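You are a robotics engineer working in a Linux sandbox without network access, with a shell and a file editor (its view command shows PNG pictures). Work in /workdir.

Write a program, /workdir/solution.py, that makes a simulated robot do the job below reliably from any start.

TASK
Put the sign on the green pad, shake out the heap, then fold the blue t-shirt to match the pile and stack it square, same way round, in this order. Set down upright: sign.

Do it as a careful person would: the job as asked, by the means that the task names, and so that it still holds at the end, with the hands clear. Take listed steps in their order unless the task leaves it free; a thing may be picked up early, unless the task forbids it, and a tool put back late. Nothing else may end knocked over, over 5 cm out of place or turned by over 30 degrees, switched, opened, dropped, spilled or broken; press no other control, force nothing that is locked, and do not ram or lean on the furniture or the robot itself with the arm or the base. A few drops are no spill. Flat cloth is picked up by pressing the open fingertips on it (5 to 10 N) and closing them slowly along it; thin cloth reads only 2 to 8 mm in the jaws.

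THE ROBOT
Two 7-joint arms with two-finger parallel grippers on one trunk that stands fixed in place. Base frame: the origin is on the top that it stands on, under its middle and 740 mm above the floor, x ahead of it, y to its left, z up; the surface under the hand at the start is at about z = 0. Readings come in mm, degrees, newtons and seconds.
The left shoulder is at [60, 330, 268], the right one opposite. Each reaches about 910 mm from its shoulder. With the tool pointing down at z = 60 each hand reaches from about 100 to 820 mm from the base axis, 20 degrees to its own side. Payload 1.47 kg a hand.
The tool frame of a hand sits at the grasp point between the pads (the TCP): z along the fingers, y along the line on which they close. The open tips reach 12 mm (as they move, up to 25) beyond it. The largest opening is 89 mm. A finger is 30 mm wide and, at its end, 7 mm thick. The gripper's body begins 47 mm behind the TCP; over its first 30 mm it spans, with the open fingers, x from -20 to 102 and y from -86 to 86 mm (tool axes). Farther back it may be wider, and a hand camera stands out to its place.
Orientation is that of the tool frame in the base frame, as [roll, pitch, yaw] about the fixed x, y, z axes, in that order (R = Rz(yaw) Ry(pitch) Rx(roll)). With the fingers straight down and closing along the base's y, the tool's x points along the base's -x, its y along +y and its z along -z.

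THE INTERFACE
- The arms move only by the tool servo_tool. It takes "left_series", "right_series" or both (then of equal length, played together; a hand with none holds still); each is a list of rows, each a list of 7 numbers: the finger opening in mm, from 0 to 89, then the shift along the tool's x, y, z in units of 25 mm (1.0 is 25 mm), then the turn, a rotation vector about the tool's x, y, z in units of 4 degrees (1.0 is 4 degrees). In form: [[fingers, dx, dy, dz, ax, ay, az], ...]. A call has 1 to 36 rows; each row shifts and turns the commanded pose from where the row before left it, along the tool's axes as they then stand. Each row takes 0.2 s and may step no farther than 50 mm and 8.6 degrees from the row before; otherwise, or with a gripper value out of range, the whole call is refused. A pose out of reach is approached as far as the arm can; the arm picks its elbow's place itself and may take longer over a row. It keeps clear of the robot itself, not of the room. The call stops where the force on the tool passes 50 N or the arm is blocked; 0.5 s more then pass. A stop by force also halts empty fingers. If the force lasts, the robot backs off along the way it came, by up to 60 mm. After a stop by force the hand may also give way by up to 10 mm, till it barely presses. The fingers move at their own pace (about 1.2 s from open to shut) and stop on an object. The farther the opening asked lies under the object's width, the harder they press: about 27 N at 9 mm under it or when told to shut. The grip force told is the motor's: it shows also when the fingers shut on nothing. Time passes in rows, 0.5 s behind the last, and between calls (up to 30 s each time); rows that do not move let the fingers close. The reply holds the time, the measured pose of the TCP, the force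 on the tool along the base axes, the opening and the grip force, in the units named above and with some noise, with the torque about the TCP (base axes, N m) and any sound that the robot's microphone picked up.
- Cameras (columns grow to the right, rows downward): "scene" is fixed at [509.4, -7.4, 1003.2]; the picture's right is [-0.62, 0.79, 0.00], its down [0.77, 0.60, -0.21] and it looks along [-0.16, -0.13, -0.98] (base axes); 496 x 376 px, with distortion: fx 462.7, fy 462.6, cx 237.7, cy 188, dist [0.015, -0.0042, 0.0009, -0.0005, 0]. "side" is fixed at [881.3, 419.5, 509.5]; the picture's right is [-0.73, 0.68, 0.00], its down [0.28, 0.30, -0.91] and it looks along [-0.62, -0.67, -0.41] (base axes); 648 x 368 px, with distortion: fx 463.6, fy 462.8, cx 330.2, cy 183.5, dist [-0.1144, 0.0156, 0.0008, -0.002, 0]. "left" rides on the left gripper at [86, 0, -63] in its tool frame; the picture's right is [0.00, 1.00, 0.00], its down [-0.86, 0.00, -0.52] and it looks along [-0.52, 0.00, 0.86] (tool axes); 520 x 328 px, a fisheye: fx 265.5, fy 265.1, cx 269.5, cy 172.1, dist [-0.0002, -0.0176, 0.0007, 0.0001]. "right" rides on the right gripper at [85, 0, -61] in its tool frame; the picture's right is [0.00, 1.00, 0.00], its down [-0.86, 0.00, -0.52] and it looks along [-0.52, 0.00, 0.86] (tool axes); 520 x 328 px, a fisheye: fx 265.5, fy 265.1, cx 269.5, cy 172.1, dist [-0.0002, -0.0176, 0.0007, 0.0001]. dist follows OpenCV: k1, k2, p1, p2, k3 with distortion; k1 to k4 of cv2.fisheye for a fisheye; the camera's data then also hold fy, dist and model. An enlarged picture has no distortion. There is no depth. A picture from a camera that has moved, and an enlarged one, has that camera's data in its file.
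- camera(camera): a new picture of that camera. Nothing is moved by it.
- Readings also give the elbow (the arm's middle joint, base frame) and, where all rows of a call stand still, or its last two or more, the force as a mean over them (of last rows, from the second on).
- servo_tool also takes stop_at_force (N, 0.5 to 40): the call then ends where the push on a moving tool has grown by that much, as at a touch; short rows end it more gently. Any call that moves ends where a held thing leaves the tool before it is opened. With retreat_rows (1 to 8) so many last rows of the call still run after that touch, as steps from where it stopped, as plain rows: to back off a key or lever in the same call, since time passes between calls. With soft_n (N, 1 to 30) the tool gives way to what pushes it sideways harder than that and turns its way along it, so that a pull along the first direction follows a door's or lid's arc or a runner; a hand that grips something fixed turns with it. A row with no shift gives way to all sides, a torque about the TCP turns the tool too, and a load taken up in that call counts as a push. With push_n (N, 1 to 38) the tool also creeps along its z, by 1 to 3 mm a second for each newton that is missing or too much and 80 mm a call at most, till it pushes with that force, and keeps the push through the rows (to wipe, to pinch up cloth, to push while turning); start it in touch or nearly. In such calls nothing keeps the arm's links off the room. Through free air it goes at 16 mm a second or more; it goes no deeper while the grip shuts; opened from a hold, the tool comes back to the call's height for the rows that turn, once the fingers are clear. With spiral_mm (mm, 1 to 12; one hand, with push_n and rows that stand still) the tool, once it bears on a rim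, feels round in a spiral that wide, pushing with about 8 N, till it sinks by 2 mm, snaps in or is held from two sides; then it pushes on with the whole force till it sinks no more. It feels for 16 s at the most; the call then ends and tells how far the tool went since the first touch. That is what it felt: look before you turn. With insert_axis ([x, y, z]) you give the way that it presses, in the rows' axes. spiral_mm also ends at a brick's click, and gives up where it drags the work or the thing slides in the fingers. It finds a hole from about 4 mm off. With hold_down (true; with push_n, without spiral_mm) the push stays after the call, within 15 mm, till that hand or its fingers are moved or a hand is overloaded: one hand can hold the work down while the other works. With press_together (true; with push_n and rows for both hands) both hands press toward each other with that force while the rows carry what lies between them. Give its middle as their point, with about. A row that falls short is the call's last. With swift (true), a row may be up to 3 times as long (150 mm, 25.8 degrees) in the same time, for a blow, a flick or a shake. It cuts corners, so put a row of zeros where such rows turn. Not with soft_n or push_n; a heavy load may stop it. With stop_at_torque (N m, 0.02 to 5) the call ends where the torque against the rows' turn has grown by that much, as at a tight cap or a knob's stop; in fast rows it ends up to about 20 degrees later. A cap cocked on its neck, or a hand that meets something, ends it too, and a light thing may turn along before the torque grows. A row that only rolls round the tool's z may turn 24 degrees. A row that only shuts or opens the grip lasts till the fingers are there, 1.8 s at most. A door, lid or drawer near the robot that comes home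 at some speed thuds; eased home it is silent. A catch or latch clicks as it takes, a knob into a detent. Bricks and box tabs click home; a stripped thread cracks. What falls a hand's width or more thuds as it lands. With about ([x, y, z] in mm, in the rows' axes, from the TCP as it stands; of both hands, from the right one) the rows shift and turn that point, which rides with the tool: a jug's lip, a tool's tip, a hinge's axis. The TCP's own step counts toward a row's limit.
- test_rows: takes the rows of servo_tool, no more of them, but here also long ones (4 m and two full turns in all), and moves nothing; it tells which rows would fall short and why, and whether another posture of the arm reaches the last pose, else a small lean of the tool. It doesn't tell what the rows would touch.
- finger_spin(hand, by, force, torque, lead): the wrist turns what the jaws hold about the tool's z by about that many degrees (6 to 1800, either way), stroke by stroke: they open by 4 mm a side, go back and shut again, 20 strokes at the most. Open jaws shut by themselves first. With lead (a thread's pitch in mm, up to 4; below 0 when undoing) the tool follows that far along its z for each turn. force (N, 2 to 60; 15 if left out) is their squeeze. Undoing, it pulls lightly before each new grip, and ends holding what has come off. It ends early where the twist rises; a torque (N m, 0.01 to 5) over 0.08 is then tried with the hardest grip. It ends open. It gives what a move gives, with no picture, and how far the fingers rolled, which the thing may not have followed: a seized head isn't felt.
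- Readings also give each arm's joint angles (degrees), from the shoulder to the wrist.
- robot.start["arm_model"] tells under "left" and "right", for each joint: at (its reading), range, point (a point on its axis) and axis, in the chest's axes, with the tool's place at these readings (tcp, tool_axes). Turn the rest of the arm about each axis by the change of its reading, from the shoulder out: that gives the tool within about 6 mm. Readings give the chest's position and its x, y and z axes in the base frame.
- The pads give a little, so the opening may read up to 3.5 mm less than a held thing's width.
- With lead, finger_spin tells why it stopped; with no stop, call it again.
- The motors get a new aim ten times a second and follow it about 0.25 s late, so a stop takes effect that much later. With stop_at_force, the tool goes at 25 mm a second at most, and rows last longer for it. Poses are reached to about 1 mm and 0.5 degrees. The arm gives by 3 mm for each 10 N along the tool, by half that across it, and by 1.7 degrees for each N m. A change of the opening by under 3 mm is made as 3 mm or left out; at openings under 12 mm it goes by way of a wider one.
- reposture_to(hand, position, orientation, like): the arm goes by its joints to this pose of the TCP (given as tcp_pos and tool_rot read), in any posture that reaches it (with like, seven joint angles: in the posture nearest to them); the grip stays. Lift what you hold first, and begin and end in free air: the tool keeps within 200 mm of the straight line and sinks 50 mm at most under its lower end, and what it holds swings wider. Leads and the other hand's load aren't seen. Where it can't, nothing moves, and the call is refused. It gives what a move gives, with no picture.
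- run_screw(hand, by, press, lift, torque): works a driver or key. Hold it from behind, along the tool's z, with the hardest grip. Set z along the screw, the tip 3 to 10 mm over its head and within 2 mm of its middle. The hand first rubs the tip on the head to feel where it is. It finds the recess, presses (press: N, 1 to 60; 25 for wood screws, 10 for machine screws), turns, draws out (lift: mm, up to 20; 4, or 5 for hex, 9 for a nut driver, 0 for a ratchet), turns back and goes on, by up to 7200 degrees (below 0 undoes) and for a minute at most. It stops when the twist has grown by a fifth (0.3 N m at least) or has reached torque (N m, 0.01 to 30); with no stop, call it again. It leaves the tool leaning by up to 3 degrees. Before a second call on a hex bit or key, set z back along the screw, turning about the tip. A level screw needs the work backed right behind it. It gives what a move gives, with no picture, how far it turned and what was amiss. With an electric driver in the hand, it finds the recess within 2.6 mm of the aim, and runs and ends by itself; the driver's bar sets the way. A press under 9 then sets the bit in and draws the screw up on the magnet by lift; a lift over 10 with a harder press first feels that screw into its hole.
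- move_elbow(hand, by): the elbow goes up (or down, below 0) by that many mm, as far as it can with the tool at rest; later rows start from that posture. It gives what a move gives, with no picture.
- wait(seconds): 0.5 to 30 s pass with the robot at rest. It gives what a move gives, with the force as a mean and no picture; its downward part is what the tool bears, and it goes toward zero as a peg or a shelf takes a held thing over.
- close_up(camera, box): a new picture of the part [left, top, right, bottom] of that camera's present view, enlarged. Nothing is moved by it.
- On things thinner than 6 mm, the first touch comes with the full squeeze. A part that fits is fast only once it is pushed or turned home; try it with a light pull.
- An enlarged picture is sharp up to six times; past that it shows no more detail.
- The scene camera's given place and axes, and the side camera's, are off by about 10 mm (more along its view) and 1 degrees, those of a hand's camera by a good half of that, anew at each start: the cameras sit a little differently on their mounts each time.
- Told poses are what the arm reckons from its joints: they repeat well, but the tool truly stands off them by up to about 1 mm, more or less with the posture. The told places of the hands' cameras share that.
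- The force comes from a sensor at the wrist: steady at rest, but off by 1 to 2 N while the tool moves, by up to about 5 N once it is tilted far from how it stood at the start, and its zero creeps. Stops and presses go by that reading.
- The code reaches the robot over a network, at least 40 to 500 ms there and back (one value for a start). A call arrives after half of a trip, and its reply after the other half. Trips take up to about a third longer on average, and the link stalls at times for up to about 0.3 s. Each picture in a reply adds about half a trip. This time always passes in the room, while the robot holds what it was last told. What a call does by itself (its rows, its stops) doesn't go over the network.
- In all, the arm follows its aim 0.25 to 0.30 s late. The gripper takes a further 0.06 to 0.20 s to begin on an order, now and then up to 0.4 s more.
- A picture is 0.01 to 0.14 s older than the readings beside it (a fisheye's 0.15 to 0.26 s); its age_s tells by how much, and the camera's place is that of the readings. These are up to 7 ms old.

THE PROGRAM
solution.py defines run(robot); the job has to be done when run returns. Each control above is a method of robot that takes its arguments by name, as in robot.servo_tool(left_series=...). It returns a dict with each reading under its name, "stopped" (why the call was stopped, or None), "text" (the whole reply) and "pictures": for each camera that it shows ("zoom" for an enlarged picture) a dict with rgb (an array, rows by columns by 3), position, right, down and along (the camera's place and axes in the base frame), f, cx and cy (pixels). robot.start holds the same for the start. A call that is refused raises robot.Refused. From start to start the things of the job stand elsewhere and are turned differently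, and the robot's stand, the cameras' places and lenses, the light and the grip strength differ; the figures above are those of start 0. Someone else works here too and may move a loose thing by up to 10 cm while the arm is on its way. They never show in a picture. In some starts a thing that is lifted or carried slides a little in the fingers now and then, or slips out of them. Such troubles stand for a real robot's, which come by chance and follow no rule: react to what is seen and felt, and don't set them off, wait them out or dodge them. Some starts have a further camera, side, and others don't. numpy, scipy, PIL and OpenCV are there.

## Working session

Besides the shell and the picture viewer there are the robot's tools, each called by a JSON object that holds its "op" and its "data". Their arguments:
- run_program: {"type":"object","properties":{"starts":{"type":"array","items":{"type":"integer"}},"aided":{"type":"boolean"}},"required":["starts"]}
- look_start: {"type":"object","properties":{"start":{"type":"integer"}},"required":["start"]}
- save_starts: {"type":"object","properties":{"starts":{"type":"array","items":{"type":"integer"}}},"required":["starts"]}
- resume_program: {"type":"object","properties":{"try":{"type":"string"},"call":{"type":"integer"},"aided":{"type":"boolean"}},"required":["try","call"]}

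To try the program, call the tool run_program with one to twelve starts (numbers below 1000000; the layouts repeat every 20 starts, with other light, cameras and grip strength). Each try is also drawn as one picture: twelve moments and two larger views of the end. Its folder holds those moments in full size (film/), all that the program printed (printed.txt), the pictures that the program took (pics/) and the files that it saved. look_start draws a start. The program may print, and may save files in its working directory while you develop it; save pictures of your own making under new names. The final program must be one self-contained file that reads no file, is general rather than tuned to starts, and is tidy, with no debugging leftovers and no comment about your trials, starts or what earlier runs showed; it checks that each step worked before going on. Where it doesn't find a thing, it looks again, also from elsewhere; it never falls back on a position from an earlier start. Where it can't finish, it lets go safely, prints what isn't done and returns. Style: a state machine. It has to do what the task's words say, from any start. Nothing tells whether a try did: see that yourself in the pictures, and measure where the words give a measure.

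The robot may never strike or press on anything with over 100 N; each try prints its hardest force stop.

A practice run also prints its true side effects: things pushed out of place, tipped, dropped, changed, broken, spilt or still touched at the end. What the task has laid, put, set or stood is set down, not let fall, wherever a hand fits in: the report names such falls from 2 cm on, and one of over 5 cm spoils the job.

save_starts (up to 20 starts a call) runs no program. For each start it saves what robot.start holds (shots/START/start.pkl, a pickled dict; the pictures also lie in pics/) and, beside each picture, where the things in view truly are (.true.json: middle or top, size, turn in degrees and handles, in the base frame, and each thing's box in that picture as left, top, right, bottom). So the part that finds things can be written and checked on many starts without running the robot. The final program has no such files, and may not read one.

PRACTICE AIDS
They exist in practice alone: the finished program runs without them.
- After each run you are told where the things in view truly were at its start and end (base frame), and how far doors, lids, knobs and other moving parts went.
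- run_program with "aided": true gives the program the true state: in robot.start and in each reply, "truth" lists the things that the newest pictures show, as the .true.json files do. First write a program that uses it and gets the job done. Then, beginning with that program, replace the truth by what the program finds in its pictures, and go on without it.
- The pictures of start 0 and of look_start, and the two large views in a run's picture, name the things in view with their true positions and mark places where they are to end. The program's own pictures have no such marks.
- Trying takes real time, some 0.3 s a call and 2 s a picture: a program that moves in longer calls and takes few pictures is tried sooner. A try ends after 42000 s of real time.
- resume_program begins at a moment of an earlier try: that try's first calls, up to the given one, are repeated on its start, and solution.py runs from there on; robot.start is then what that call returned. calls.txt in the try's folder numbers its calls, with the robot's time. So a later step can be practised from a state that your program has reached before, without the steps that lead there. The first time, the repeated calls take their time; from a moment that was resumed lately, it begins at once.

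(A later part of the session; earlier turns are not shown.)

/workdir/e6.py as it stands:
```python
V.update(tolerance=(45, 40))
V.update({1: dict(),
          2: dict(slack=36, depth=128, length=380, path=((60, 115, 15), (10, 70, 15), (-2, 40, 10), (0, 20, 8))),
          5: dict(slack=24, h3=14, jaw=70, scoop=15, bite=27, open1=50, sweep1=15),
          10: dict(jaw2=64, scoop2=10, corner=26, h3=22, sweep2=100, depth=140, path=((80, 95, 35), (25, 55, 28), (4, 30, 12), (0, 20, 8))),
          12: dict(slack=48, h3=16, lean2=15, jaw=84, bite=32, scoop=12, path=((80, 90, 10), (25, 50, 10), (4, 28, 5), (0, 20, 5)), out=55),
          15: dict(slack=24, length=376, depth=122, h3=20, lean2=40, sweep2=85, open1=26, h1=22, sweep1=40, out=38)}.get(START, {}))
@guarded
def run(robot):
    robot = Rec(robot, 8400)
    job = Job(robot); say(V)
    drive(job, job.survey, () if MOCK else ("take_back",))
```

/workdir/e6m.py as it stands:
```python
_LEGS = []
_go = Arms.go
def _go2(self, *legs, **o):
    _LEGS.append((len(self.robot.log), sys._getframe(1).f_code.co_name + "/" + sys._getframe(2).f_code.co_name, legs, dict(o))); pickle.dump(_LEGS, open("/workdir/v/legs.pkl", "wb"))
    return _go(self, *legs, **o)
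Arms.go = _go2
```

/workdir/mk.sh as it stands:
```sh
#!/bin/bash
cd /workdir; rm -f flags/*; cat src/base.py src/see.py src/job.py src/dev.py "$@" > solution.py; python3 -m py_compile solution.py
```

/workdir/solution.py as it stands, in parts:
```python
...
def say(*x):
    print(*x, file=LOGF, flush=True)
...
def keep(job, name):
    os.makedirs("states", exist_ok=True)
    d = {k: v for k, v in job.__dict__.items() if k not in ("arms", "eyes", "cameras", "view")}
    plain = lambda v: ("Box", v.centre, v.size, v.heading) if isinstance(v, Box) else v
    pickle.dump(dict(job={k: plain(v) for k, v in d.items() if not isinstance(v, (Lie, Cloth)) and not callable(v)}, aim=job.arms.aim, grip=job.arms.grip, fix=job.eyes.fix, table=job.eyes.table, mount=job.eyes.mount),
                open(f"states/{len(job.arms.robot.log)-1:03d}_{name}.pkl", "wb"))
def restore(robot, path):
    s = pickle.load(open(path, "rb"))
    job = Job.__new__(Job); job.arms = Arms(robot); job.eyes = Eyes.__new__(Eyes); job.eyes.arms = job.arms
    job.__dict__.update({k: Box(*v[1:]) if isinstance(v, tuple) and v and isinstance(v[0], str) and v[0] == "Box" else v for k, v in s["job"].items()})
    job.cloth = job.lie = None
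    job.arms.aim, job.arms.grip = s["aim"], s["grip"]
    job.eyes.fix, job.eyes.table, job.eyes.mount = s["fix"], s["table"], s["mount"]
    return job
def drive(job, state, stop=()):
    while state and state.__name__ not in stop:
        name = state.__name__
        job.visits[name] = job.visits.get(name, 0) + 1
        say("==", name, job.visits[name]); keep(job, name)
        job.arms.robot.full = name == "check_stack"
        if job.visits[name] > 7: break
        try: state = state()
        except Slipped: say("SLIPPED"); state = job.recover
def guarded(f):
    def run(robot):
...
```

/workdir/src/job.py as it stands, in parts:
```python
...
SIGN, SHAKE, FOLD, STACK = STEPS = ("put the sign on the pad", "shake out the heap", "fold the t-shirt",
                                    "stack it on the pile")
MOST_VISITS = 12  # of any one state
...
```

```bash
cd /workdir && python3 - <<'E'
import re
s=open('src/dev.py').read()
s=s.replace('''        job.visits[name] = job.visits.get(name, 0) + 1
''','''        job.visits[name] += 1
''')
s=s.replace('''        if job.visits[name] > 7: break
        try: state = state()
        except Slipped: say("SLIPPED"); state = job.recover
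''','''        if job.visits[name] > MOST_VISITS: state = job.finish
        try: state = state()
        except (Slipped, job.arms.robot.Refused) as e:
            say("SLIPPED", repr(e)[:200]); state = job.recover if SIGN in job.done else job.finish
''')
s=s.replace("isinstance(v, (Lie, Cloth))","isinstance(v, (Lie, Cloth, Packet))")
s=s.replace("job.cloth = job.lie = None","job.cloth = job.lie = job.packet = None")
open('src/dev.py','w').write(s)
e=open('e6.py').read()
if not e.startswith('V = dict'):
    e='''V = dict(line=(142,103), back=450, take=(70,27), h0=(19,17), corner=20, collar=245, skew=12, h1=28, sweep1=30, open1=36, jaw2=56, out2=6, scoop2=7, length=386, lift=(325,410), h2=22, slack=0, open2=40, sweep2=90, h3=18, lean2=30, tolerance=(24,24), depth=135, bite=28, jaw=78, scoop=11, touch=22, lean=55, path=((80,95,25),(25,55,20),(4,30,10),(0,20,8)), open=26, out=45)
'''+e
open('e6.py','w').write(e)
E
grep -n "line=\|back=" v/*.py e5.py runs/022_start4/log.txt | head; ./mk.sh e6.py; python3 mock.py 5; cat /tmp/m/start5/log.txt | cut -c1-220
```

```text
All done.
mock end t 227 true fix {'left': [-0.36, -0.6, -0.11, 1.68, 4.54, 0.44], 'right': [-0.25, -0.35, 0.34, 6.54, 1.09, -4.93]}
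{'line': (142, 103), 'back': 450, 'take': (70, 27), 'h0': (19, 17), 'corner': 20, 'collar': 245, 'skew': 12, 'h1': 28, 'sweep1': 15, 'open1': 50, 'jaw2': 56, 'out2': 6, 'scoop2': 7, 'length': 386, 'lift': (325, 410), 'h2
== survey 1
 #1 look_from real 0 t=2.9  | l [340, 200, 560, 0, 23, -11] F[-0.1, 0.1, 0.0] w89.0 | r [340, -380, 560, 0, 25, -4] F[0.1, 0.0, -0.1] w89.0
pad [ 587. -340.] [128.  46.] -90.0 pile [ 374. -416.] [376. 288.] 0.0
 #4 look_from real 2 t=5.2  | l [325, 14, 370, 20, 23, -15] F[-0.1, 0.1, 0.0] w89.0 | r [405, -416, 480, 50, -7, 32] F[0.1, 0.0, -0.1] w89.0
 #7 look_from real 4 t=7.5  | l [385, 34, 510, -20, 34, -11] F[-0.1, 0.1, 0.0] w89.0 | r [325, -586, 280, 20, 43, 4] F[0.1, 0.0, -0.1] w89.0
 #10 look_from real 4 t=9.8  | l [385, 14, 440, -45, 26, -68] F[-0.1, 0.1, 0.0] w89.0 | r [405, -416, 200, 0, 9, 0] F[0.1, 0.0, -0.1] w89.0
 #13 look_from real 5 t=12.1  | l [465, -76, 280, -60, 34, -51] F[-0.1, 0.1, 0.0] w89.0 | r [395, -456, 300, -55, -7, -28] F[0.1, 0.0, -0.1] w89.0
 #16 look_from real 5 t=14.4  | l [445, 4, 310, -115, -40, -66] F[-0.1, 0.1, 0.0] w89.0 | r [425, -396, 370, -100, 33, -18] F[0.1, 0.0, -0.1] w89.0
calib 12 [428.02, -426.03, 37.09, -0.18, -0.57, -0.11, 2.01, 2.64, -0.19, -0.23, -0.38, 0.3, 6.27, 0.93, -4.61] 0.22834602851243346 0.09210918860091433
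 #19 look_from real 6 t=17.3  | l [380, 215, 520, -20, 23, -8] F[-0.1, 0.1, 0.0] w89.0 | r [372, -406, 430, -14, 23, -6] F[0.1, 0.0, -0.1] w89.0
pad [ 590. -348.] [128.  44.] -90.0 pile [ 377. -426.] [380. 291.] 0.5
far edge 654.0
== fetch_sign 1
 #22 look_from real 7 t=19.6  | r [479, -193, 520, 18, 23, 7] F[0.1, 0.0, -0.1] w89.0
   unwind right  [-102.0, -20.0, 39.0, 119.0, 13.0, 78.0, 112.0]
sign [(array([ 577., -153.]), array([82., 28.]), -67.2)]
 #24 look_at_sign real 8 t=22.3  | r [577, -153, 160, 113, 0, 0] F[0.1, 0.0, -0.1] w70.0
sign [(array([ 577., -153.]), array([83., 27.]), -66.6)]
 #26 fetch_sign real 8 t=24.2  | r [577, -153, 56, 113, 0, 0] F[0.1, 0.0, -0.1] w70.0
 #27 fetch_sign real 8 t=26.5  | r [577, -153, 15, 113, 0, 0] F[0.1, 0.0, -0.1] w70.0
 #28 fetch_sign real 8 t=27.6  | r [577, -153, 15, 113, 0, 0] F[0.1, 0.0, -0.1] w25.5
== place_sign 1
 #29 place_sign real 8 t=31.1  | r [596, -348, 40, 90, 0, 0] F[0.1, 0.0, -0.1] w25.5
 #30 place_sign real 8 t=34.6  | r [596, -348, 14, 90, 0, 0] F[0.1, 0.0, -0.1] w25.5
 #31 leave_sign real 8 t=36.9  | r [596, -348, 75, 90, 0, 0] F[0.1, 0.0, -0.1] w35.0
== check_sign 1
 #32 look_at_sign real 8 t=38.6  | r [596, -348, 160, 90, 0, 0] F[0.1, 0.0, -0.1] w70.0
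sign [(array([ 596., -348.]), array([80., 24.]), -90.0)]
 #34 look_from real 9 t=41.1  | r [375, -415, 430, -15, 23, -6] F[0.1, 0.0, -0.1] w89.0
== study 1
 #36 look_from real 10 t=43.4  | l [374, 265, 520, -12, 22, -4] F[-0.1, 0.1, 0.0] w89.0 | r [367, -68, 520, 40, 18, 16] F[0.1, 0.0, -0.1] w89.0
   unwind right  [-102.0, -20.0, 39.0, 119.0, 13.0, 78.0, 112.0]
   best score 256
   #38 cloth area 39172 ink 0
== take_tip 1
tip [462. 151.] -87 twist -87 -80
 #39 hang_by real 11 t=45.5  | r [300, -420, 420, -20, 0, 0] F[0.1, 0.0, -0.1] w89.0
 #40 pinch real 11 t=48.4  | l [462, 151, 4, -87, 0, 0] F[-0.1, 0.1, 0.0] w50.0
 #41 pinch real 11 t=52.1  | l [462, 151, 4, -87, 0, 0] F[-0.1, 0.1, 0.0] w4.0
== draw_out 1
 #42 carry real 11 t=56.8  | l [420, 60, 1020, -130, 93, -70] F[-0.1, 0.1, 0.0] w4.0 | r [330, -400, 420, -10, 0, 0] F[0.1, 0.0, -0.1] w89.0
 #43 carry real 11 t=60.9  | l [420, 460, 350, -80, 0, 0] F[-0.1, 0.1, 0.0] w4.0
== take_end 1
 #44 look_from real 11 t=63.0  | r [389, -10, 440, 44, 17, 17] F[0.1, 0.0, -0.1] w89.0
   unwind right  [-102.0, -20.0, 39.0, 119.0, 13.0, 78.0, 112.0]
   #45 cloth area 61512 ink 0
end [395. -40.] 77
 #46 pinch real 12 t=65.7  | r [395, -40, 4, -13, 0, 0] F[0.1, 0.0, -0.1] w50.0
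 #47 pinch real 12 t=69.4  | r [395, -40, 4, -13, 0, 0] F[0.1, 0.0, -0.1] w4.0
== spread 1
 #48 carry real 12 t=74.5  | l [450, 444, 680, -80, 36, 11] F[-0.1, 0.1, 0.0] w4.0 | r [450, -224, 680, -13, 37, 10] F[0.1, 0.0, -0.1] w4.0
 #49 carry real 12 t=79.2  | l [450, 529, 680, -80, 36, 11] F[-0.1, 0.1, 0.0] w4.0 | r [450, -309, 680, -13, 37, 10] F[0.1, 0.0, -0.1] w4.0
span 838
 #50 carry real 12 t=85.1  | l [614, 562, 25, -80, 0, 0] F[-0.1, 0.1, 0.0] w4.0 | r [614, -238, 25, -13, 0, 0] F[0.1, 0.0, -0.1] w4.0
 #51 let_go real 12 t=87.0  | l [614, 562, 115, -80, 0, 0] F[-0.1, 0.1, 0.0] w36.0
== take_shoulder 1
 #52 look_from real 12 t=89.5  | l [317, 140, 480, -37, 17, -12] F[-0.1, 0.1, 0.0] w36.0
   best score 1181
   #53 cloth area 154344 ink 6144 lie [400. 329.] turn 46.0 score 1181 stray 0 up True neck 1.00 hem 0.00 seam 1.00 cov 0.592
 #54 pinch real 13 t=92.2  | l [321, 130, 4, -44, 0, 0] F[-0.1, 0.1, 0.0] w50.0
 #55 pinch real 13 t=95.9  | l [321, 130, 4, -44, 0, 0] F[-0.1, 0.1, 0.0] w4.0
== lay_flat 1
 #56 carry real 14 t=98.6  | l [486, 318, 650, -90, 32, -1] F[-0.1, 0.1, 0.0] w4.0 | r [474, -178, 710, -59, 43, 16] F[0.1, 0.0, -0.1] w4.0
 #57 carry real 14 t=102.1  | l [488, 373, 643, -90, 32, -1] F[-0.1, 0.1, 0.0] w4.0 | r [472, -233, 717, -59, 43, 16] F[0.1, 0.0, -0.1] w4.0
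span 610
 #58 carry real 14 t=108.8  | l [223, 388, 20, -90, -9, -3] F[-0.1, 0.1, 0.0] w4.0 | r [207, -213, 20, -59, -5, -4] F[0.1, 0.0, -0.1] w4.0
 #59 let_go real 14 t=110.7  | l [223, 388, 110, -90, 0, 0] F[-0.1, 0.1, 0.0] w36.0 | r [207, -213, 110, -59, 0, 0] F[0.1, 0.0, -0.1] w36.0
== study 2
 #60 look_from real 14 t=113.0  | l [374, 265, 520, -12, 22, -4] F[-0.1, 0.1, 0.0] w36.0 | r [367, -68, 520, 40, 18, 16] F[0.1, 0.0, -0.1] w36.0
   unwind right  [-102.0, -20.0, 39.0, 119.0, 13.0, 78.0, 112.0]
   best score 1309
   #62 cloth area 288160 ink 6164 lie [418. 439.] turn 1.9 score 1309 stray 0 up True neck 1.00 hem 1.00 seam 0.67 cov 1.000
== turn_over 1
grabs {'left': (array([562., 380.]), array([143., -64.]), -88), 'right': (array([ 548., -214.]), array([ 109., -657.]), 92)}
 #63 pinch real 15 t=116.1  | l [562, 380, 4, -88, 0, 0] F[-0.1, 0.1, 0.0] w40.0 | r [548, -214, 4, 92, 0, 0] F[0.1, 0.0, -0.1] w40.0
 #64 pinch real 15 t=119.8  | l [562, 380, 4, -88, 0, 0] F[-0.1, 0.1, 0.0] w4.0 | r [548, -214, 4, 92, 0, 0] F[0.1, 0.0, -0.1] w4.0
 #65 carry real 15 t=127.9  | l [236, 386, 24, -90, -9, -3] F[-0.1, 0.1, 0.0] w4.0 | r [236, -223, 24, 90, -4, -3] F[0.1, 0.0, -0.1] w4.0
 #66 carry real 15 t=129.0  | l [204, 383, 16, -90, -13, -5] F[-0.1, 0.1, 0.0] w4.0 | r [204, -220, 16, 90, -6, -5] F[0.1, 0.0, -0.1] w4.0
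 #67 let_go real 15 t=130.9  | l [204, 383, 106, -90, -2, -1] F[-0.1, 0.1, 0.0] w36.0 | r [204, -220, 106, 90, 0, 0] F[0.1, 0.0, -0.1] w36.0
== fold_side 1
 #68 look_from real 15 t=133.2  | l [376, 261, 520, -12, 19, -4] F[-0.1, 0.1, 0.0] w36.0 | r [348, -69, 520, 42, 18, 16] F[0.1, 0.0, -0.1] w36.0
   unwind right  [-102.0, -20.0, 39.0, 119.0, 13.0, 78.0, 112.0]
   best score 1352
   #70 cloth area 253024 ink 0 lie [330. 437.] turn -0.0 score 1352 stray 0 up False neck 1.00 hem 0.86 seam 0.06 cov 1.000
near [[-132.0, -133.0, -131.0, -131.0, -132.0, -132.0, -130.0, -130.0, -130.0, -132.0, -130.0, -132.0, -132.0]]
grabs {'left': (array([622., 293.]), array([ 292., -145.])), 'right': (array([ 545., -214.]), array([ 215., -651.]))} [132. 131.] [132. 133.]
 #71 pinch real 17 t=136.3  | l [622, 293, 4, -90, 0, 0] F[-0.1, 0.1, 0.0] w40.0 | r [545, -214, 4, 90, 0, 0] F[0.1, 0.0, -0.1] w40.0
 #72 pinch real 17 t=140.0  | l [622, 293, 4, -90, 0, 0] F[-0.1, 0.1, 0.0] w4.0 | r [545, -214, 4, 90, 0, 0] F[0.1, 0.0, -0.1] w4.0
 #73 carry real 17 t=143.5  | l [373, 292, 23, -90, 0, 0] F[-0.1, 0.1, 0.0] w4.0 | r [408, -214, 21, 90, 0, 0] F[0.1, 0.0, -0.1] w4.0
 #74 let_go real 17 t=146.2  | l [318, 292, 107, -90, 0, 0] F[-0.1, 0.1, 0.0] w36.0 | r [353, -214, 105, 90, 0, 0] F[0.1, 0.0, -0.1] w36.0
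== pull_strip 1
 #75 look_from real 17 t=148.5  | l [379, 250, 520, -14, 14, -4] F[-0.1, 0.1, 0.0] w36.0 | r [310, -71, 520, 46, 17, 17] F[0.1, 0.0, -0.1] w36.0
   unwind right  [-102.0, -20.0, 39.0, 119.0, 13.0, 78.0, 112.0]
   #77 cloth area 171452 ink 0
packet [350. 101.] [668. 262.] 88.9 1 spot None
corners [[-321.0, -110.0], [-321.0, 109.0]]
 #78 pinch real 18 t=152.0  | l [454, -222, 8, -11, 0, 0] F[-0.1, 0.1, 0.0] w40.0 | r [235, -218, 8, -1, 0, 0] F[0.1, 0.0, -0.1] w40.0
 #79 pinch real 18 t=155.7  | l [454, -222, 8, -11, 0, 0] F[-0.1, 0.1, 0.0] w4.0 | r [235, -218, 8, -1, 0, 0] F[0.1, 0.0, -0.1] w4.0
 #80 carry real 18 t=158.6  | l [467, -393, 74, -11, 17, -30] F[-0.1, 0.1, 0.0] w4.0 | r [244, -389, 74, -1, 0, 0] F[0.1, 0.0, -0.1] w4.0
 #81 let_go real 18 t=160.9  | l [466, -408, 164, -11, 19, -35] F[-0.1, 0.1, 0.0] w50.0 | r [243, -404, 164, -1, 0, 0] F[0.1, 0.0, -0.1] w50.0
== fold_collar 1
 #82 look_from real 18 t=163.6  | l [379, 250, 520, -14, 14, -4] F[-0.1, 0.1, 0.0] w50.0 | r [310, -71, 520, 46, 17, 17] F[0.1, 0.0, -0.1] w50.0
   unwind right  [-102.0, -20.0, 39.0, 119.0, 13.0, 78.0, 112.0]
   #84 cloth area 127504 ink 0
packet [347.  -5.] [499. 262.] 88.9 4 spot None
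corners [[206.0, 110.0], [206.0, -110.0]]
 #85 pinch real 20 t=166.9  | l [242, 202, 7, -1, 0, -7] F[-0.1, 0.1, 0.0] w56.0 | r [461, 198, 7, -1, 0, -7] F[0.1, 0.0, -0.1] w56.0
 #86 pinch real 20 t=171.0  | l [242, 202, 7, -1, 0, -7] F[-0.1, 0.1, 0.0] w4.0 | r [461, 198, 7, -1, 0, -7] F[0.1, 0.0, -0.1] w4.0
 #87 carry real 20 t=175.1  | l [241, 292, 341, -1, 0, 0] F[-0.1, 0.1, 0.0] w4.0 | r [465, 288, 341, -1, 15, 23] F[0.1, 0.0, -0.1] w4.0
   #89 cloth area 78744 ink 0
hem 17 [ 128. -134.] [350. -23.]
 #91 carry real 20 t=179.0  | l [249, 41, 134, -1, 0, 0] F[-0.1, 0.1, 0.0] w4.0 | r [453, 37, 134, -1, 0, 0] F[0.1, 0.0, -0.1] w4.0
 #93 carry real 21 t=181.1  | l [238, -42, 22, -1, 0, 0] F[-0.1, 0.1, 0.0] w4.0 | r [461, -46, 22, -1, 0, 0] F[0.1, 0.0, -0.1] w4.0
 #95 let_go real 21 t=184.8  | l [236, -132, 104, -1, 0, 0] F[-0.1, 0.1, 0.0] w40.0 | r [460, -136, 104, -1, 0, 0] F[0.1, 0.0, -0.1] w40.0
== stack 1
 #96 look_from real 21 t=187.3  | l [379, 250, 520, -14, 14, -4] F[-0.1, 0.1, 0.0] w40.0 | r [310, -71, 520, 46, 17, 17] F[0.1, 0.0, -0.1] w40.0
   unwind right  [-102.0, -20.0, 39.0, 119.0, 13.0, 78.0, 112.0]
   #98 cloth area 93564 ink 6116
packet [354.  17.] [372. 261.] -91.1 2 spot [-237.   -1.]
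 #100 look_from real 22 t=190.0  | r [375, -415, 430, -15, 23, -6] F[0.1, 0.0, -0.1] w89.0
 #102 pinch real 22 t=193.1  | l [249, -32, 13, 89, 15, 0] F[-0.1, 0.1, 0.0] w70.0 | r [456, -36, 13, 89, -15, 0] F[0.1, 0.0, -0.1] w70.0
 #103 pinch real 22 t=197.8  | l [249, -32, 13, 89, 15, 0] F[-0.1, 0.1, 0.0] w4.0 | r [456, -36, 13, 89, -15, 0] F[0.1, 0.0, -0.1] w4.0
 #104 carry real 22 t=200.7  | l [251, 58, 343, 89, 15, 0] F[-0.1, 0.1, 0.0] w4.0 | r [458, 54, 343, 89, -11, 4] F[0.1, 0.0, -0.1] w4.0
 #106 carry real 22 t=205.8  | l [536, -321, 308, 0, 3, -48] F[-0.1, 0.1, 0.0] w4.0 | r [537, -528, 308, 0, 0, 45] F[0.1, 0.0, -0.1] w4.0
 #108 carry real 22 t=209.3  | l [354, -323, 101, 0, -20, -55] F[-0.1, 0.1, 0.0] w4.0 | r [355, -530, 101, 0, -20, 55] F[0.1, 0.0, -0.1] w4.0
 #110 carry real 22 t=211.2  | l [329, -323, 66, 0, -8, -55] F[-0.1, 0.1, 0.0] w4.0 | r [330, -530, 66, 0, -8, 55] F[0.1, 0.0, -0.1] w4.0
 #112 stack real 22 t=214.1  | l [328, -264, 151, 0, -8, -55] F[-0.1, 0.1, 0.0] w26.0 | r [331, -589, 151, 0, -8, 55] F[0.1, 0.0, -0.1] w26.0
== check_stack 1
 #113 check_stack real 22 t=217.2  | l [330, 200, 400, -20, 0, 0] F[-0.1, 0.1, 0.0] w26.0 | r [331, -589, 151, 0, -8, 55] F[0.1, 0.0, -0.1] w89.0
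 #114 look_from real 22 t=219.3  | r [367, -437, 500, -19, 15, -5] F[0.1, 0.0, -0.1] w89.0
stack [ 3. -4.] [369. 284.] 0.6 5 spot [-237.    0.] [9. 7.]
== check_sign 2
 #117 look_at_sign real 23 t=222.2  | r [596, -348, 160, 90, 0, 0] F[0.1, 0.0, -0.1] w70.0
sign [(array([ 596., -348.]), array([80., 24.]), -90.0)]
 #119 look_from real 24 t=224.7  | r [375, -415, 430, -15, 23, -6] F[0.1, 0.0, -0.1] w89.0
== finish 1
 #121 finish real 24 t=226.6  | l [330, 200, 400, -20, 0, 0] F[-0.1, 0.1, 0.0] w26.0 | r [375, -415, 430, -15, 0, 0] F[0.1, 0.0, -0.1] w89.0
```

```bash
cd /workdir && head -1 runs/022_start4/log.txt; grep -n "back\|WIDTH" v/job_022.py | head -20; for s in 4 7 16 11; do grep -A3 "== fold_side" runs/022_start$s/log.txt | cut -c1-200 | tail -1;  grep "^near\|^packet\|^grabs" runs/022_start$s/log.txt | cut -c1-220; done
```

```text
{'line': (150, 94), 'width': 284, 'inset': 20, 'take': (70, 27), 'h0': (19, 17), 'sweep0': 55, 'corner': 20, 'collar': 262, 'skew': 20, 'h1': 28, 'sweep1': 30, 'jaw2': 48, 'length': 364, 'allow': 18, 'lift': (300, 400), 'h2': 26, 'pace': 35, 'open2': 40, 'sweep2': 90, 'h3': 16, 'lean2': 15, 'jaw': 56, 'depth': 100, 'twists': (180, 180), 'taut': 0, 'in1': 25, 'touch': 15, 'lean': 22, 'pitch': 0, 'pull': 5, 'height': 16, 'open': 36, 'out': 45, 'rise': 0}
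400:        edges = [self.cloth.edge(lie.place((-HALF_WIDTH, y)), -toward(lie.turn), 100) for y in np.linspace(-90, -630, 13)]
410:        far[0] = np.clip(far[0], HALF_WIDTH - 10, HALF_WIDTH + 12)
469:        """Lifts the shoulders, which draws the hem back off the pile, and folds the collar half over the hem half."""
558:HALF_WIDTH = 143.0
   #72 truth [[574, -245, 2], [284, -218, 15], [398, 311, 9], [682, 299, -20]] neck [333, 423, 3] top 21.0 open 0.77
grabs {'left': (array([562., 391.]), array([132., -59.]), -93), 'right': (array([ 527., -195.]), array([ 129., -645.]), 87)}
near [-144.0, -140.0, -139.0, -138.0, -138.0, -137.0, -139.0, -140.0, -141.0, -143.0, -146.0, -148.0, -149.0]
grabs {'left': (array([631., 314.]), array([ 292., -128.])), 'right': (array([ 554., -220.]), array([ 207., -662.]))} [137. 146.] [147. 138.]
packet [354. 101.] [674. 280.] 89.7 9
packet [344. -17.] [460. 284.] 90.6 5
packet [332.  29.] [344. 287.] -83.2 17
   #70 truth [[574, -242, 2], [279, -223, 20], [396, 315, 10], [682, 297, -15]] neck [332, 426, 2] top 20.0 open 0.77
grabs {'left': (array([553., 392.]), array([138., -59.]), -93), 'right': (array([ 509., -199.]), array([ 127., -652.]), 87)}
near [-146.0, -142.0, -140.0, -138.0, -138.0, -137.0, -137.0, -137.0, -139.0, -141.0, -144.0, -148.0, -150.0]
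grabs {'left': (array([633., 309.]), array([ 296., -128.])), 'right': (array([ 554., -218.]), array([ 214., -655.]))} [138. 144.] [146. 140.]
packet [349. 100.] [676. 281.] 89.4 9
packet [336. -18.] [467. 282.] 90.2 5
packet [322.  41.] [348. 288.] -83.1 19
   #82 truth [[555, -245, 6], [282, -222, 19], [398, 316, 10], [684, 291, -10]] neck [332, 426, 2] top 21.0 open 0.76
grabs {'left': (array([554., 398.]), array([150., -56.]), -92), 'right': (array([ 503., -198.]), array([ 124., -654.]), 88)}
near [-140.0, -134.0, -130.0, -127.0, -127.0, -125.0, -124.0, -124.0, -126.0, -128.0, -128.0, -130.0, -135.0]
grabs {'left': (array([635., 302.]), array([ 304., -133.])), 'right': (array([ 547., -220.]), array([ 219., -656.]))} [131. 127.] [153. 157.]
packet [354. 101.] [675. 282.] 89.9 12
packet [360.   5.] [521. 283.] 92.7 11
packet [359.  55.] [351. 291.] -86.8 24
   #71 truth [[563, -233, 23], [276, -222, 20], [395, 303, 11], [685, 295, -10]] neck [330, 427, 2] top 23.0 open 0.77
grabs {'left': (array([559., 385.]), array([158., -63.]), -89), 'right': (array([ 554., -208.]), array([ 140., -656.]), 91)}
near [-144.0, -139.0, -138.0, -137.0, -137.0, -138.0, -139.0, -142.0, -143.0, -146.0, -148.0, -151.0, -150.0]
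grabs {'left': (array([628., 312.]), array([ 292., -134.])), 'right': (array([ 556., -212.]), array([ 210., -657.]))} [136. 149.] [148. 135.]
packet [353. 101.] [672. 288.] 90.0 4
packet [368.   8.] [517. 287.] 91.6 10
packet [377.  38.] [356. 305.] -93.1 4
```

```bash
cd /workdir && for s in 5 12 2; do ./mk.sh e6.py e6m.py; python3 mock.py $s >/dev/null; cp v/legs.pkl v/legs$s.pkl; grep -c . /tmp/m/start$s/log.txt; grep "reach" /tmp/m/start$s/log.txt | cut -c1-200; done; ./mk.sh e7.py
```

```text
138
133
131
```

```bash
cd /workdir; grep -n "far_edge - \|at(300" v/job_022.py; tail -25 solution.py | head -8; ls v/legs*.pkl
```

```text
314:        y, far = span / 2 - 255, self.far_edge - 40
392:                   at(far, 580), at(far, 140), {**at(far - 175, 80), "step": 50}, {**at(300, 40), "step": 50},
393:                   {**at(self.far_edge - 450, 16, 8), "step": 35}, step=80)
414:        lateral = min(310, lie.local((self.far_edge - 32, lie.place(SLEEVE_END)[1]))[0])
def run(robot):
    robot = Rec(robot, 700)
    job = Job(robot); a = job.arms
    job.pile = None
    a.go({"left": reach("left", (340, 200), 450, 0, 10), "right": reach("right", (340, -380), 450, 0, 10), "step": 100})
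    for n, nm, legs, o in pickle.load(open(f"/workdir/v/legs{START}.pkl", "rb")):
        if n < 63 or n > 115 or "push_n" in o: continue
        o.pop("stop_at_force", None)
v/legs.pkl
v/legs11.pkl
v/legs12.pkl
v/legs16.pkl
v/legs2.pkl
v/legs4.pkl
v/legs5.pkl
v/legs7.pkl
v/legs8.pkl
```

{"op": "run_program", "data": {"starts": [5,12,2], "aided": true}}

```text
start 5: the program ran to its end; ended at 140 s after 92 calls; force stops 0; side effects: none; picture: runs/023_start5/film.png
truly, at the start (base frame, mm): sign middle [577.0, -153.0, 20.0], turned 113.0 degrees; green pad top [585.0, -348.0, 6.0], turned 90.0 degrees; blue tour t-shirt middle [386.0, 15.0, 41.0], its own corners (two of the hem, then the upper outer ends) [[481.0, 28.0, 9.0], [378.0, -7.0, 1.0], [472.0, 122.0, 8.0], [461.0, -49.0, 1.0]], the middle of its top edge [280.0, 49.0, 4.0], 12% lying open; patch lead middle [253.0, -637.0, 7.0]; patch plug middle [352.0, -656.0, 11.0], turned 90.0 degrees; patch plug middle [352.0, -688.0, 11.0], turned 90.0 degrees; patch lead middle [253.0, -709.0, 7.0]; patch plug middle [352.0, -616.0, 11.0], turned 90.0 degrees; patch lead tray middle [288.0, -708.0, 5.0], turned 90.0 degrees; patch plug middle [352.0, -728.0, 11.0], turned 90.0 degrees; patch plug middle [352.0, -760.0, 11.0], turned 90.0 degrees; patch lead middle [253.0, -781.0, 7.0]; power plug middle [133.0, -656.0, 9.0], turned 90.0 degrees; patch plug middle [352.0, -800.0, 11.0], turned 90.0 degrees; power plug middle [133.0, -688.0, 9.0], turned 90.0 degrees; power plug middle [133.0, -616.0, 9.0], turned 90.0 degrees
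truly, at the end (base frame, mm): sign middle [577.0, -153.0, 20.0], turned 113.0 degrees; green pad top [585.0, -348.0, 6.0], turned 90.0 degrees; blue tour t-shirt middle [386.0, 15.0, 41.0], its own corners (two of the hem, then the upper outer ends) [[481.0, 28.0, 9.0], [378.0, -7.0, 1.0], [472.0, 122.0, 8.0], [461.0, -49.0, 1.0]], the middle of its top edge [280.0, 49.0, 4.0], 12% lying open

start 12: the program ran to its end; ended at 139 s after 92 calls; force stops 0; side effects: none; picture: runs/023_start12/film.png
truly, at the start (base frame, mm): sign middle [595.0, -184.0, 20.0], turned 99.0 degrees; green pad top [597.0, -335.0, 6.0], turned 92.0 degrees; blue tour t-shirt middle [386.0, 15.0, 41.0], its own corners (two of the hem, then the upper outer ends) [[481.0, 28.0, 9.0], [378.0, -7.0, 1.0], [472.0, 122.0, 8.0], [461.0, -49.0, 1.0]], the middle of its top edge [280.0, 50.0, 4.0], 12% lying open; folded tour t-shirt middle [390.0, -420.0, 35.0], turned 93.0 degrees; folded tour t-shirt middle [385.0, -415.0, 15.0], turned 91.0 degrees; shirt board middle [425.0, -413.0, 3.0], turned 92.0 degrees
truly, at the end (base frame, mm): sign middle [595.0, -184.0, 20.0], turned 99.0 degrees; green pad top [597.0, -335.0, 6.0], turned 92.0 degrees; blue tour t-shirt middle [386.0, 15.0, 41.0], its own corners (two of the hem, then the upper outer ends) [[481.0, 28.0, 9.0], [378.0, -7.0, 1.0], [472.0, 122.0, 8.0], [461.0, -49.0, 1.0]], the middle of its top edge [280.0, 50.0, 4.0], 12% lying open

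start 2: the program ran to its end; ended at 125 s after 92 calls; force stops 0; side effects: none; picture: runs/023_start2/film.png
truly, at the start (base frame, mm): sign middle [587.0, -161.0, 20.0], turned 78.0 degrees; green pad top [585.0, -348.0, 6.0], turned 90.0 degrees; blue tour t-shirt middle [374.0, 45.0, 41.0], its own corners (two of the hem, then the upper outer ends) [[279.0, 32.0, 9.0], [382.0, 67.0, 1.0], [288.0, -62.0, 8.0], [299.0, 109.0, 1.0]], the middle of its top edge [480.0, 11.0, 4.0], 12% lying open; folded tour t-shirt middle [375.0, -426.0, 35.0], turned 91.0 degrees; folded tour t-shirt middle [369.0, -418.0, 15.0], turned 89.0 degrees; shirt board middle [410.0, -420.0, 3.0], turned 90.0 degrees
truly, at the end (base frame, mm): sign middle [587.0, -161.0, 20.0], turned 78.0 degrees; green pad top [585.0, -348.0, 6.0], turned 90.0 degrees; blue tour t-shirt middle [374.0, 45.0, 41.0], its own corners (two of the hem, then the upper outer ends) [[279.0, 32.0, 9.0], [382.0, 67.0, 1.0], [288.0, -62.0, 8.0], [299.0, 109.0, 1.0]], the middle of its top edge [480.0, 11.0, 4.0], 12% lying open
```

```bash
cd /workdir && for s in 5 12 2; do echo == $s; grep -n "reach\|TEST\|locked\|stop" runs/023_start$s/log.txt | cut -c1-260 | grep -v "all rows\|All .* rows" | head -30; done; grep "  n 1[01]" runs/023_start5/log.txt | cut -c1-250
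```

```text
== 5
34:      TEST every row is in reach
37:      TEST every row is in reach
40:      TEST every row is in reach
43:      TEST every row is in reach
59:      TEST every row is in reach
62:      TEST every row is in reach
65:      TEST every row is in reach
76:      TEST every row is in reach
79:      TEST every row is in reach
82:      TEST every row is in reach
85:      TEST every row is in reach
88:      TEST every row is in reach
91:      TEST every row is in reach
99:      TEST every row is in reach
102:      TEST every row is in reach
105:      TEST every row is in reach
== 12
34:      TEST every row is in reach
37:      TEST every row is in reach
40:      TEST every row is in reach
43:      TEST every row is in reach
59:      TEST every row is in reach
62:      TEST every row is in reach
65:      TEST every row is in reach
76:      TEST every row is in reach
79:      TEST every row is in reach
82:      TEST every row is in reach
85:      TEST every row is in reach
88:      TEST every row is in reach
91:      TEST every row is in reach
99:      TEST every row is in reach
102:      TEST every row is in reach
105:      TEST every row is in reach
== 2
33:      TEST every row is in reach
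36:      TEST every row is in reach
39:      TEST every row is in reach
42:      TEST every row is in reach
59:      TEST every row is in reach
62:      TEST every row is in reach
65:      TEST every row is in reach
76:      TEST every row is in reach
79:      TEST every row is in reach
82:      TEST every row is in reach
85:      TEST every row is in reach
88:      TEST every row is in reach
91:      TEST every row is in reach
99:      TEST every row is in reach
102:      TEST every row is in reach
105:      TEST every row is in reach
      n 100 look_at_pile {'right': [375, -415, 430, -15, 23, -6]} [[3, -29, 6, 94, 4, 100, -4], [9, -48, -12, 126, -15, 79, 14]]
      n 102 stack {'left': [249, -32, 113, 89, 0, 0], 'right': [456, -36, 113, 89, 0, 0]} [[-22, -44, 72, 129, 44, 74, 116], [43, 6, -7, 114, 1, 59, -53]]
      n 102 stack {'left': [249, -32, 13, 89, 15, 0], 'right': [456, -36, 13, 89, -15, 0]} [[-13, -56, 70, 136, 45, 65, 120], [38, 17, -7, 99, 10, 77, -61]]
      n 104 stack {'left': [249, -32, 70, 89, 12, 0], 'right': [456, -36, 70, 89, -12, 0]} [[-14, -54, 70, 135, 45, 67, 119], [40, 14, -7, 102, 9, 73, -60]]
      n 104 stack {'left': [251, 58, 343, 89, 15, 0], 'right': [458, 54, 343, 89, -11, 4]} [[-8, -58, 41, 127, 29, 88, 113], [41, 23, -3, 63, 11, 99, -50]]
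      n 106 stack {'left': [314, -152, 353, 36, 12, -16], 'right': [436, -320, 353, 36, -12, 16]} [[-22, -21, 73, 103, 23, 64, 82], [17, -8, -23, 100, 12, 101, -41]]
      n 106 stack {'left': [488, -322, 343, 0, 0, -45], 'right': [489, -529, 343, 0, 0, 45]} [[-106, -42, 135, 60, 68, 63, 26], [-16, 30, -44, 67, 49, 126, -47]]
      n 106 stack {'left': [536, -321, 308, 0, 3, -48], 'right': [537, -528, 308, 0, 0, 45]} [[-112, -48, 137, 58, 74, 60, 19], [-18, 38, -40, 60, 54, 124, -44]]
      n 108 stack {'left': [536, -321, 263, 0, 0, -45], 'right': [537, -528, 263, 0, 0, 45]} [[-112, -51, 137, 57, 75, 61, 18], [-16, 38, -40, 68, 52, 118, -49]]
      n 108 stack {'left': [409, -322, 141, 0, -25, -55], 'right': [410, -529, 141, 0, -25, 55]} [[-112, -48, 150, 81, 94, 68, -2], [-18, 50, -40, 76, 37, 125, -61]]
      n 108 stack {'left': [354, -323, 101, 0, -20, -55], 'right': [355, -530, 101, 0, -20, 55]} [[-103, -44, 151, 94, 101, 58, -12], [-15, 45, -43, 94, 34, 114, -71]]
      n 110 stack {'left': [333, -323, 76, 0, -10, -55], 'right': [334, -530, 76, 0, -10, 55]} [[-94, -42, 148, 101, 111, 47, -21], [-16, 40, -44, 105, 38, 106, -79]]
      n 110 stack {'left': [329, -323, 66, 0, -8, -55], 'right': [330, -530, 66, 0, -8, 55]} [[-93, -43, 148, 102, 114, 44, -24], [-15, 41, -46, 107, 39, 104, -81]]
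      n 112 drive {'left': [328, -278, 70, 0, -8, -55], 'right': [331, -575, 70, 0, -8, 55]} [[-92, -37, 146, 111, 114, 47, -29], [-22, 46, -44, 97, 38, 109, -82]]
      n 112 drive {'left': [328, -264, 151, 0, -8, -55], 'right': [331, -589, 151, 0, -8, 55]} [[-89, -24, 144, 115, 102, 43, -20], [-23, 40, -46, 91, 35, 118, -78]]
      n 113 drive {'left': [330, -100, 300, -120, 0, 0]} [[-74, -9, 128, 94, 7, 80, -67], [-23, 40, -46, 91, 35, 118, -78]]
      n 113 drive {'left': [330, 200, 400, -20, 0, 0]} [[-104, 39, 151, 112, -18, 102, 28], [-23, 40, -46, 91, 35, 118, -78]]
      n 114 check_stack {'right': [367, -437, 500, -19, 15, -5]} [[-104, 39, 151, 112, -18, 102, 28], [-2, -33, -9, 100, -8, 97, 7]]
```

```bash
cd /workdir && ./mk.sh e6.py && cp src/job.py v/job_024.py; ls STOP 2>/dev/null
```

```text
(no output)
```

{"op": "run_program", "data": {"starts": [1,2,5,10,12,15], "aided": true}}

```text
start 1: the program ran to its end; ended at 293 s after 125 calls; force stops 0; side effects: none; picture: runs/024_start1/film.png
truly, at the start (base frame, mm): sign middle [573.0, -158.0, 20.0], turned 68.0 degrees; green pad top [585.0, -348.0, 6.0], turned 90.0 degrees; blue tour t-shirt middle [386.0, 15.0, 41.0], its own corners (two of the hem, then the upper outer ends) [[481.0, 28.0, 9.0], [378.0, -7.0, 1.0], [472.0, 122.0, 8.0], [461.0, -49.0, 1.0]], the middle of its top edge [280.0, 50.0, 4.0], 12% lying open; folded tour t-shirt middle [375.0, -426.0, 35.0], turned 91.0 degrees; folded tour t-shirt middle [369.0, -418.0, 15.0], turned 89.0 degrees; shirt board middle [410.0, -420.0, 3.0], turned 90.0 degrees
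truly, at the end (base frame, mm): sign middle [592.0, -347.0, 26.0], turned 90.0 degrees; green pad top [585.0, -348.0, 6.0], turned 90.0 degrees; blue tour t-shirt middle [409.0, -423.0, 60.0], its own corners (two of the hem, then the upper outer ends) [[291.0, -446.0, 52.0], [296.0, -406.0, 58.0], [373.0, -329.0, 58.0], [385.0, -537.0, 60.0]], the middle of its top edge [245.0, -427.0, 47.0], 26% lying open; folded tour t-shirt middle [375.0, -425.0, 35.0], turned 91.0 degrees; folded tour t-shirt middle [369.0, -418.0, 15.0], turned 89.0 degrees
truly, parts that move: brown shipping carton back bottom flap turns from 90 (shut) to 0 (open) degrees: 0 at the start, 0 to 0 on the way, 0 at the end; brown shipping carton back wall turns from 90 (shut) to 0 (open) degrees: 178 at the start, 178 to 178 on the way, 178 at the end; brown shipping carton left wall turns from 90 (shut) to 0 (open) degrees: 2 at the start, 2 to 2 on the way, 2 at the end; brown shipping carton left bottom flap turns from 90 (shut) to 0 (open) degrees: 0 at the start, 0 to 0 on the way, 0 at the end
All done.

start 2: the program ran to its end; ended at 264 s after 118 calls; force stops 0; side effects: none; picture: runs/024_start2/film.png
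truly, at the start (base frame, mm): sign middle [587.0, -161.0, 20.0], turned 78.0 degrees; green pad top [585.0, -348.0, 6.0], turned 90.0 degrees; blue tour t-shirt middle [374.0, 45.0, 41.0], its own corners (two of the hem, then the upper outer ends) [[279.0, 32.0, 9.0], [382.0, 67.0, 1.0], [288.0, -62.0, 8.0], [299.0, 109.0, 1.0]], the middle of its top edge [480.0, 11.0, 4.0], 12% lying open; folded tour t-shirt middle [375.0, -426.0, 35.0], turned 91.0 degrees; folded tour t-shirt middle [369.0, -418.0, 15.0], turned 89.0 degrees; shirt board middle [410.0, -420.0, 3.0], turned 90.0 degrees
truly, at the end (base frame, mm): sign middle [593.0, -346.0, 26.0], turned 90.0 degrees; green pad top [585.0, -348.0, 6.0], turned 90.0 degrees; blue tour t-shirt middle [407.0, -389.0, 58.0], its own corners (two of the hem, then the upper outer ends) [[277.0, -464.0, 55.0], [290.0, -361.0, 54.0], [386.0, -352.0, 54.0], [391.0, -520.0, 66.0]], the middle of its top edge [233.0, -376.0, 47.0], 28% lying open
truly, parts that move: brown shipping carton back wall turns from 90 (shut) to 0 (open) degrees: 178 at the start, 178 to 178 on the way, 178 at the end; brown shipping carton back top flap turns from 90 (shut) to 0 (open) degrees: 0 at the start, 0 to 0 on the way, 0 at the end; brown shipping carton left top flap turns from 90 (shut) to 0 (open) degrees: 0 at the start, 0 to 0 on the way, 0 at the end; brown shipping carton left wall turns from 90 (shut) to 0 (open) degrees: 2 at the start, 2 to 2 on the way, 2 at the end

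start 5: the program ran to its end; ended at 289 s after 120 calls; force stops 0; side effects: none; picture: runs/024_start5/film.png
truly, at the start (base frame, mm): sign middle [577.0, -153.0, 20.0], turned 113.0 degrees; green pad top [585.0, -348.0, 6.0], turned 90.0 degrees; blue tour t-shirt middle [386.0, 15.0, 41.0], its own corners (two of the hem, then the upper outer ends) [[481.0, 28.0, 9.0], [378.0, -7.0, 1.0], [472.0, 122.0, 8.0], [461.0, -49.0, 1.0]], the middle of its top edge [280.0, 49.0, 4.0], 12% lying open; patch lead middle [253.0, -637.0, 7.0]; patch plug middle [352.0, -656.0, 11.0], turned 90.0 degrees; patch plug middle [352.0, -688.0, 11.0], turned 90.0 degrees; patch lead middle [253.0, -709.0, 7.0]; patch plug middle [352.0, -616.0, 11.0], turned 90.0 degrees; patch lead tray middle [288.0, -708.0, 5.0], turned 90.0 degrees; patch plug middle [352.0, -728.0, 11.0], turned 90.0 degrees; patch plug middle [352.0, -760.0, 11.0], turned 90.0 degrees; patch lead middle [253.0, -781.0, 7.0]; power plug middle [133.0, -656.0, 9.0], turned 90.0 degrees; patch plug middle [352.0, -800.0, 11.0], turned 90.0 degrees; power plug middle [133.0, -688.0, 9.0], turned 90.0 degrees; power plug middle [133.0, -616.0, 9.0], turned 90.0 degrees
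truly, at the end (base frame, mm): sign middle [593.0, -348.0, 26.0], turned 90.0 degrees; green pad top [585.0, -348.0, 6.0], turned 90.0 degrees; blue tour t-shirt middle [402.0, -424.0, 61.0], its own corners (two of the hem, then the upper outer ends) [[292.0, -460.0, 65.0], [310.0, -417.0, 60.0], [340.0, -337.0, 55.0], [403.0, -527.0, 64.0]], the middle of its top edge [273.0, -441.0, 47.0], 26% lying open

start 10: the program ran to its end; ended at 273 s after 119 calls; force stops 0; side effects: none; picture: runs/024_start10/film.png
truly, at the start (base frame, mm): sign middle [564.0, -148.0, 20.0], turned 108.0 degrees; green pad top [598.0, -341.0, 6.0], turned 89.0 degrees; blue tour t-shirt middle [374.0, 45.0, 41.0], its own corners (two of the hem, then the upper outer ends) [[279.0, 32.0, 9.0], [382.0, 67.0, 1.0], [288.0, -62.0, 8.0], [299.0, 109.0, 1.0]], the middle of its top edge [480.0, 11.0, 4.0], 12% lying open; folded tour t-shirt middle [387.0, -417.0, 35.0], turned 91.0 degrees; folded tour t-shirt middle [381.0, -409.0, 15.0], turned 88.0 degrees; shirt board middle [422.0, -411.0, 3.0], turned 89.0 degrees
truly, at the end (base frame, mm): sign middle [606.0, -340.0, 26.0], turned 90.0 degrees; green pad top [598.0, -341.0, 6.0], turned 89.0 degrees; blue tour t-shirt middle [412.0, -392.0, 60.0], its own corners (two of the hem, then the upper outer ends) [[286.0, -430.0, 52.0], [297.0, -356.0, 64.0], [375.0, -355.0, 56.0], [360.0, -485.0, 54.0]], the middle of its top edge [275.0, -378.0, 47.0], 27% lying open

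start 12: the program ran to its end; ended at 283 s after 125 calls; force stops 0; side effects: none; picture: runs/024_start12/film.png
truly, at the start (base frame, mm): sign middle [595.0, -184.0, 20.0], turned 99.0 degrees; green pad top [597.0, -335.0, 6.0], turned 92.0 degrees; blue tour t-shirt middle [386.0, 15.0, 41.0], its own corners (two of the hem, then the upper outer ends) [[481.0, 28.0, 9.0], [378.0, -7.0, 1.0], [472.0, 122.0, 8.0], [461.0, -49.0, 1.0]], the middle of its top edge [280.0, 50.0, 4.0], 12% lying open; folded tour t-shirt middle [390.0, -420.0, 35.0], turned 93.0 degrees; folded tour t-shirt middle [385.0, -415.0, 15.0], turned 91.0 degrees; shirt board middle [425.0, -413.0, 3.0], turned 92.0 degrees
truly, at the end (base frame, mm): sign middle [606.0, -333.0, 26.0], turned 93.0 degrees; green pad top [597.0, -335.0, 6.0], turned 92.0 degrees; blue tour t-shirt middle [424.0, -408.0, 61.0], its own corners (two of the hem, then the upper outer ends) [[296.0, -452.0, 52.0], [323.0, -399.0, 61.0], [367.0, -316.0, 69.0], [426.0, -522.0, 46.0]], the middle of its top edge [293.0, -413.0, 47.0], 25% lying open; folded tour t-shirt middle [390.0, -420.0, 35.0], turned 93.0 degrees; folded tour t-shirt middle [385.0, -415.0, 15.0], turned 91.0 degrees
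truly, parts that move: brown shipping carton back wall turns from 90 (shut) to 0 (open) degrees: 178 at the start, 178 to 178 on the way, 178 at the end; brown shipping carton left wall turns from 90 (shut) to 0 (open) degrees: 2 at the start, 2 to 2 on the way, 2 at the end
All done.

start 15: the program ran to its end; ended at 288 s after 124 calls; force stops 0; side effects: none; picture: runs/024_start15/film.png
truly, at the start (base frame, mm): sign middle [565.0, -173.0, 20.0], turned 82.0 degrees; green pad top [586.0, -343.0, 6.0], turned 88.0 degrees; blue tour t-shirt middle [374.0, 45.0, 41.0], its own corners (two of the hem, then the upper outer ends) [[279.0, 32.0, 9.0], [382.0, 67.0, 1.0], [288.0, -62.0, 8.0], [299.0, 109.0, 1.0]], the middle of its top edge [480.0, 11.0, 4.0], 12% lying open; folded tour t-shirt middle [374.0, -415.0, 35.0], turned 90.0 degrees; folded tour t-shirt middle [368.0, -406.0, 15.0], turned 87.0 degrees; shirt board middle [409.0, -410.0, 3.0], turned 88.0 degrees; patch plug middle [352.0, -616.0, 11.0], turned 90.0 degrees; patch plug middle [352.0, -656.0, 11.0], turned 90.0 degrees
truly, at the end (base frame, mm): sign middle [596.0, -343.0, 26.0], turned 90.0 degrees; green pad top [586.0, -343.0, 6.0], turned 88.0 degrees; blue tour t-shirt middle [401.0, -404.0, 60.0], its own corners (two of the hem, then the upper outer ends) [[265.0, -435.0, 48.0], [275.0, -368.0, 57.0], [335.0, -310.0, 60.0], [385.0, -531.0, 60.0]], the middle of its top edge [249.0, -410.0, 47.0], 26% lying open; folded tour t-shirt middle [374.0, -415.0, 35.0], turned 90.0 degrees; folded tour t-shirt middle [368.0, -406.0, 15.0], turned 87.0 degrees
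All done.
```

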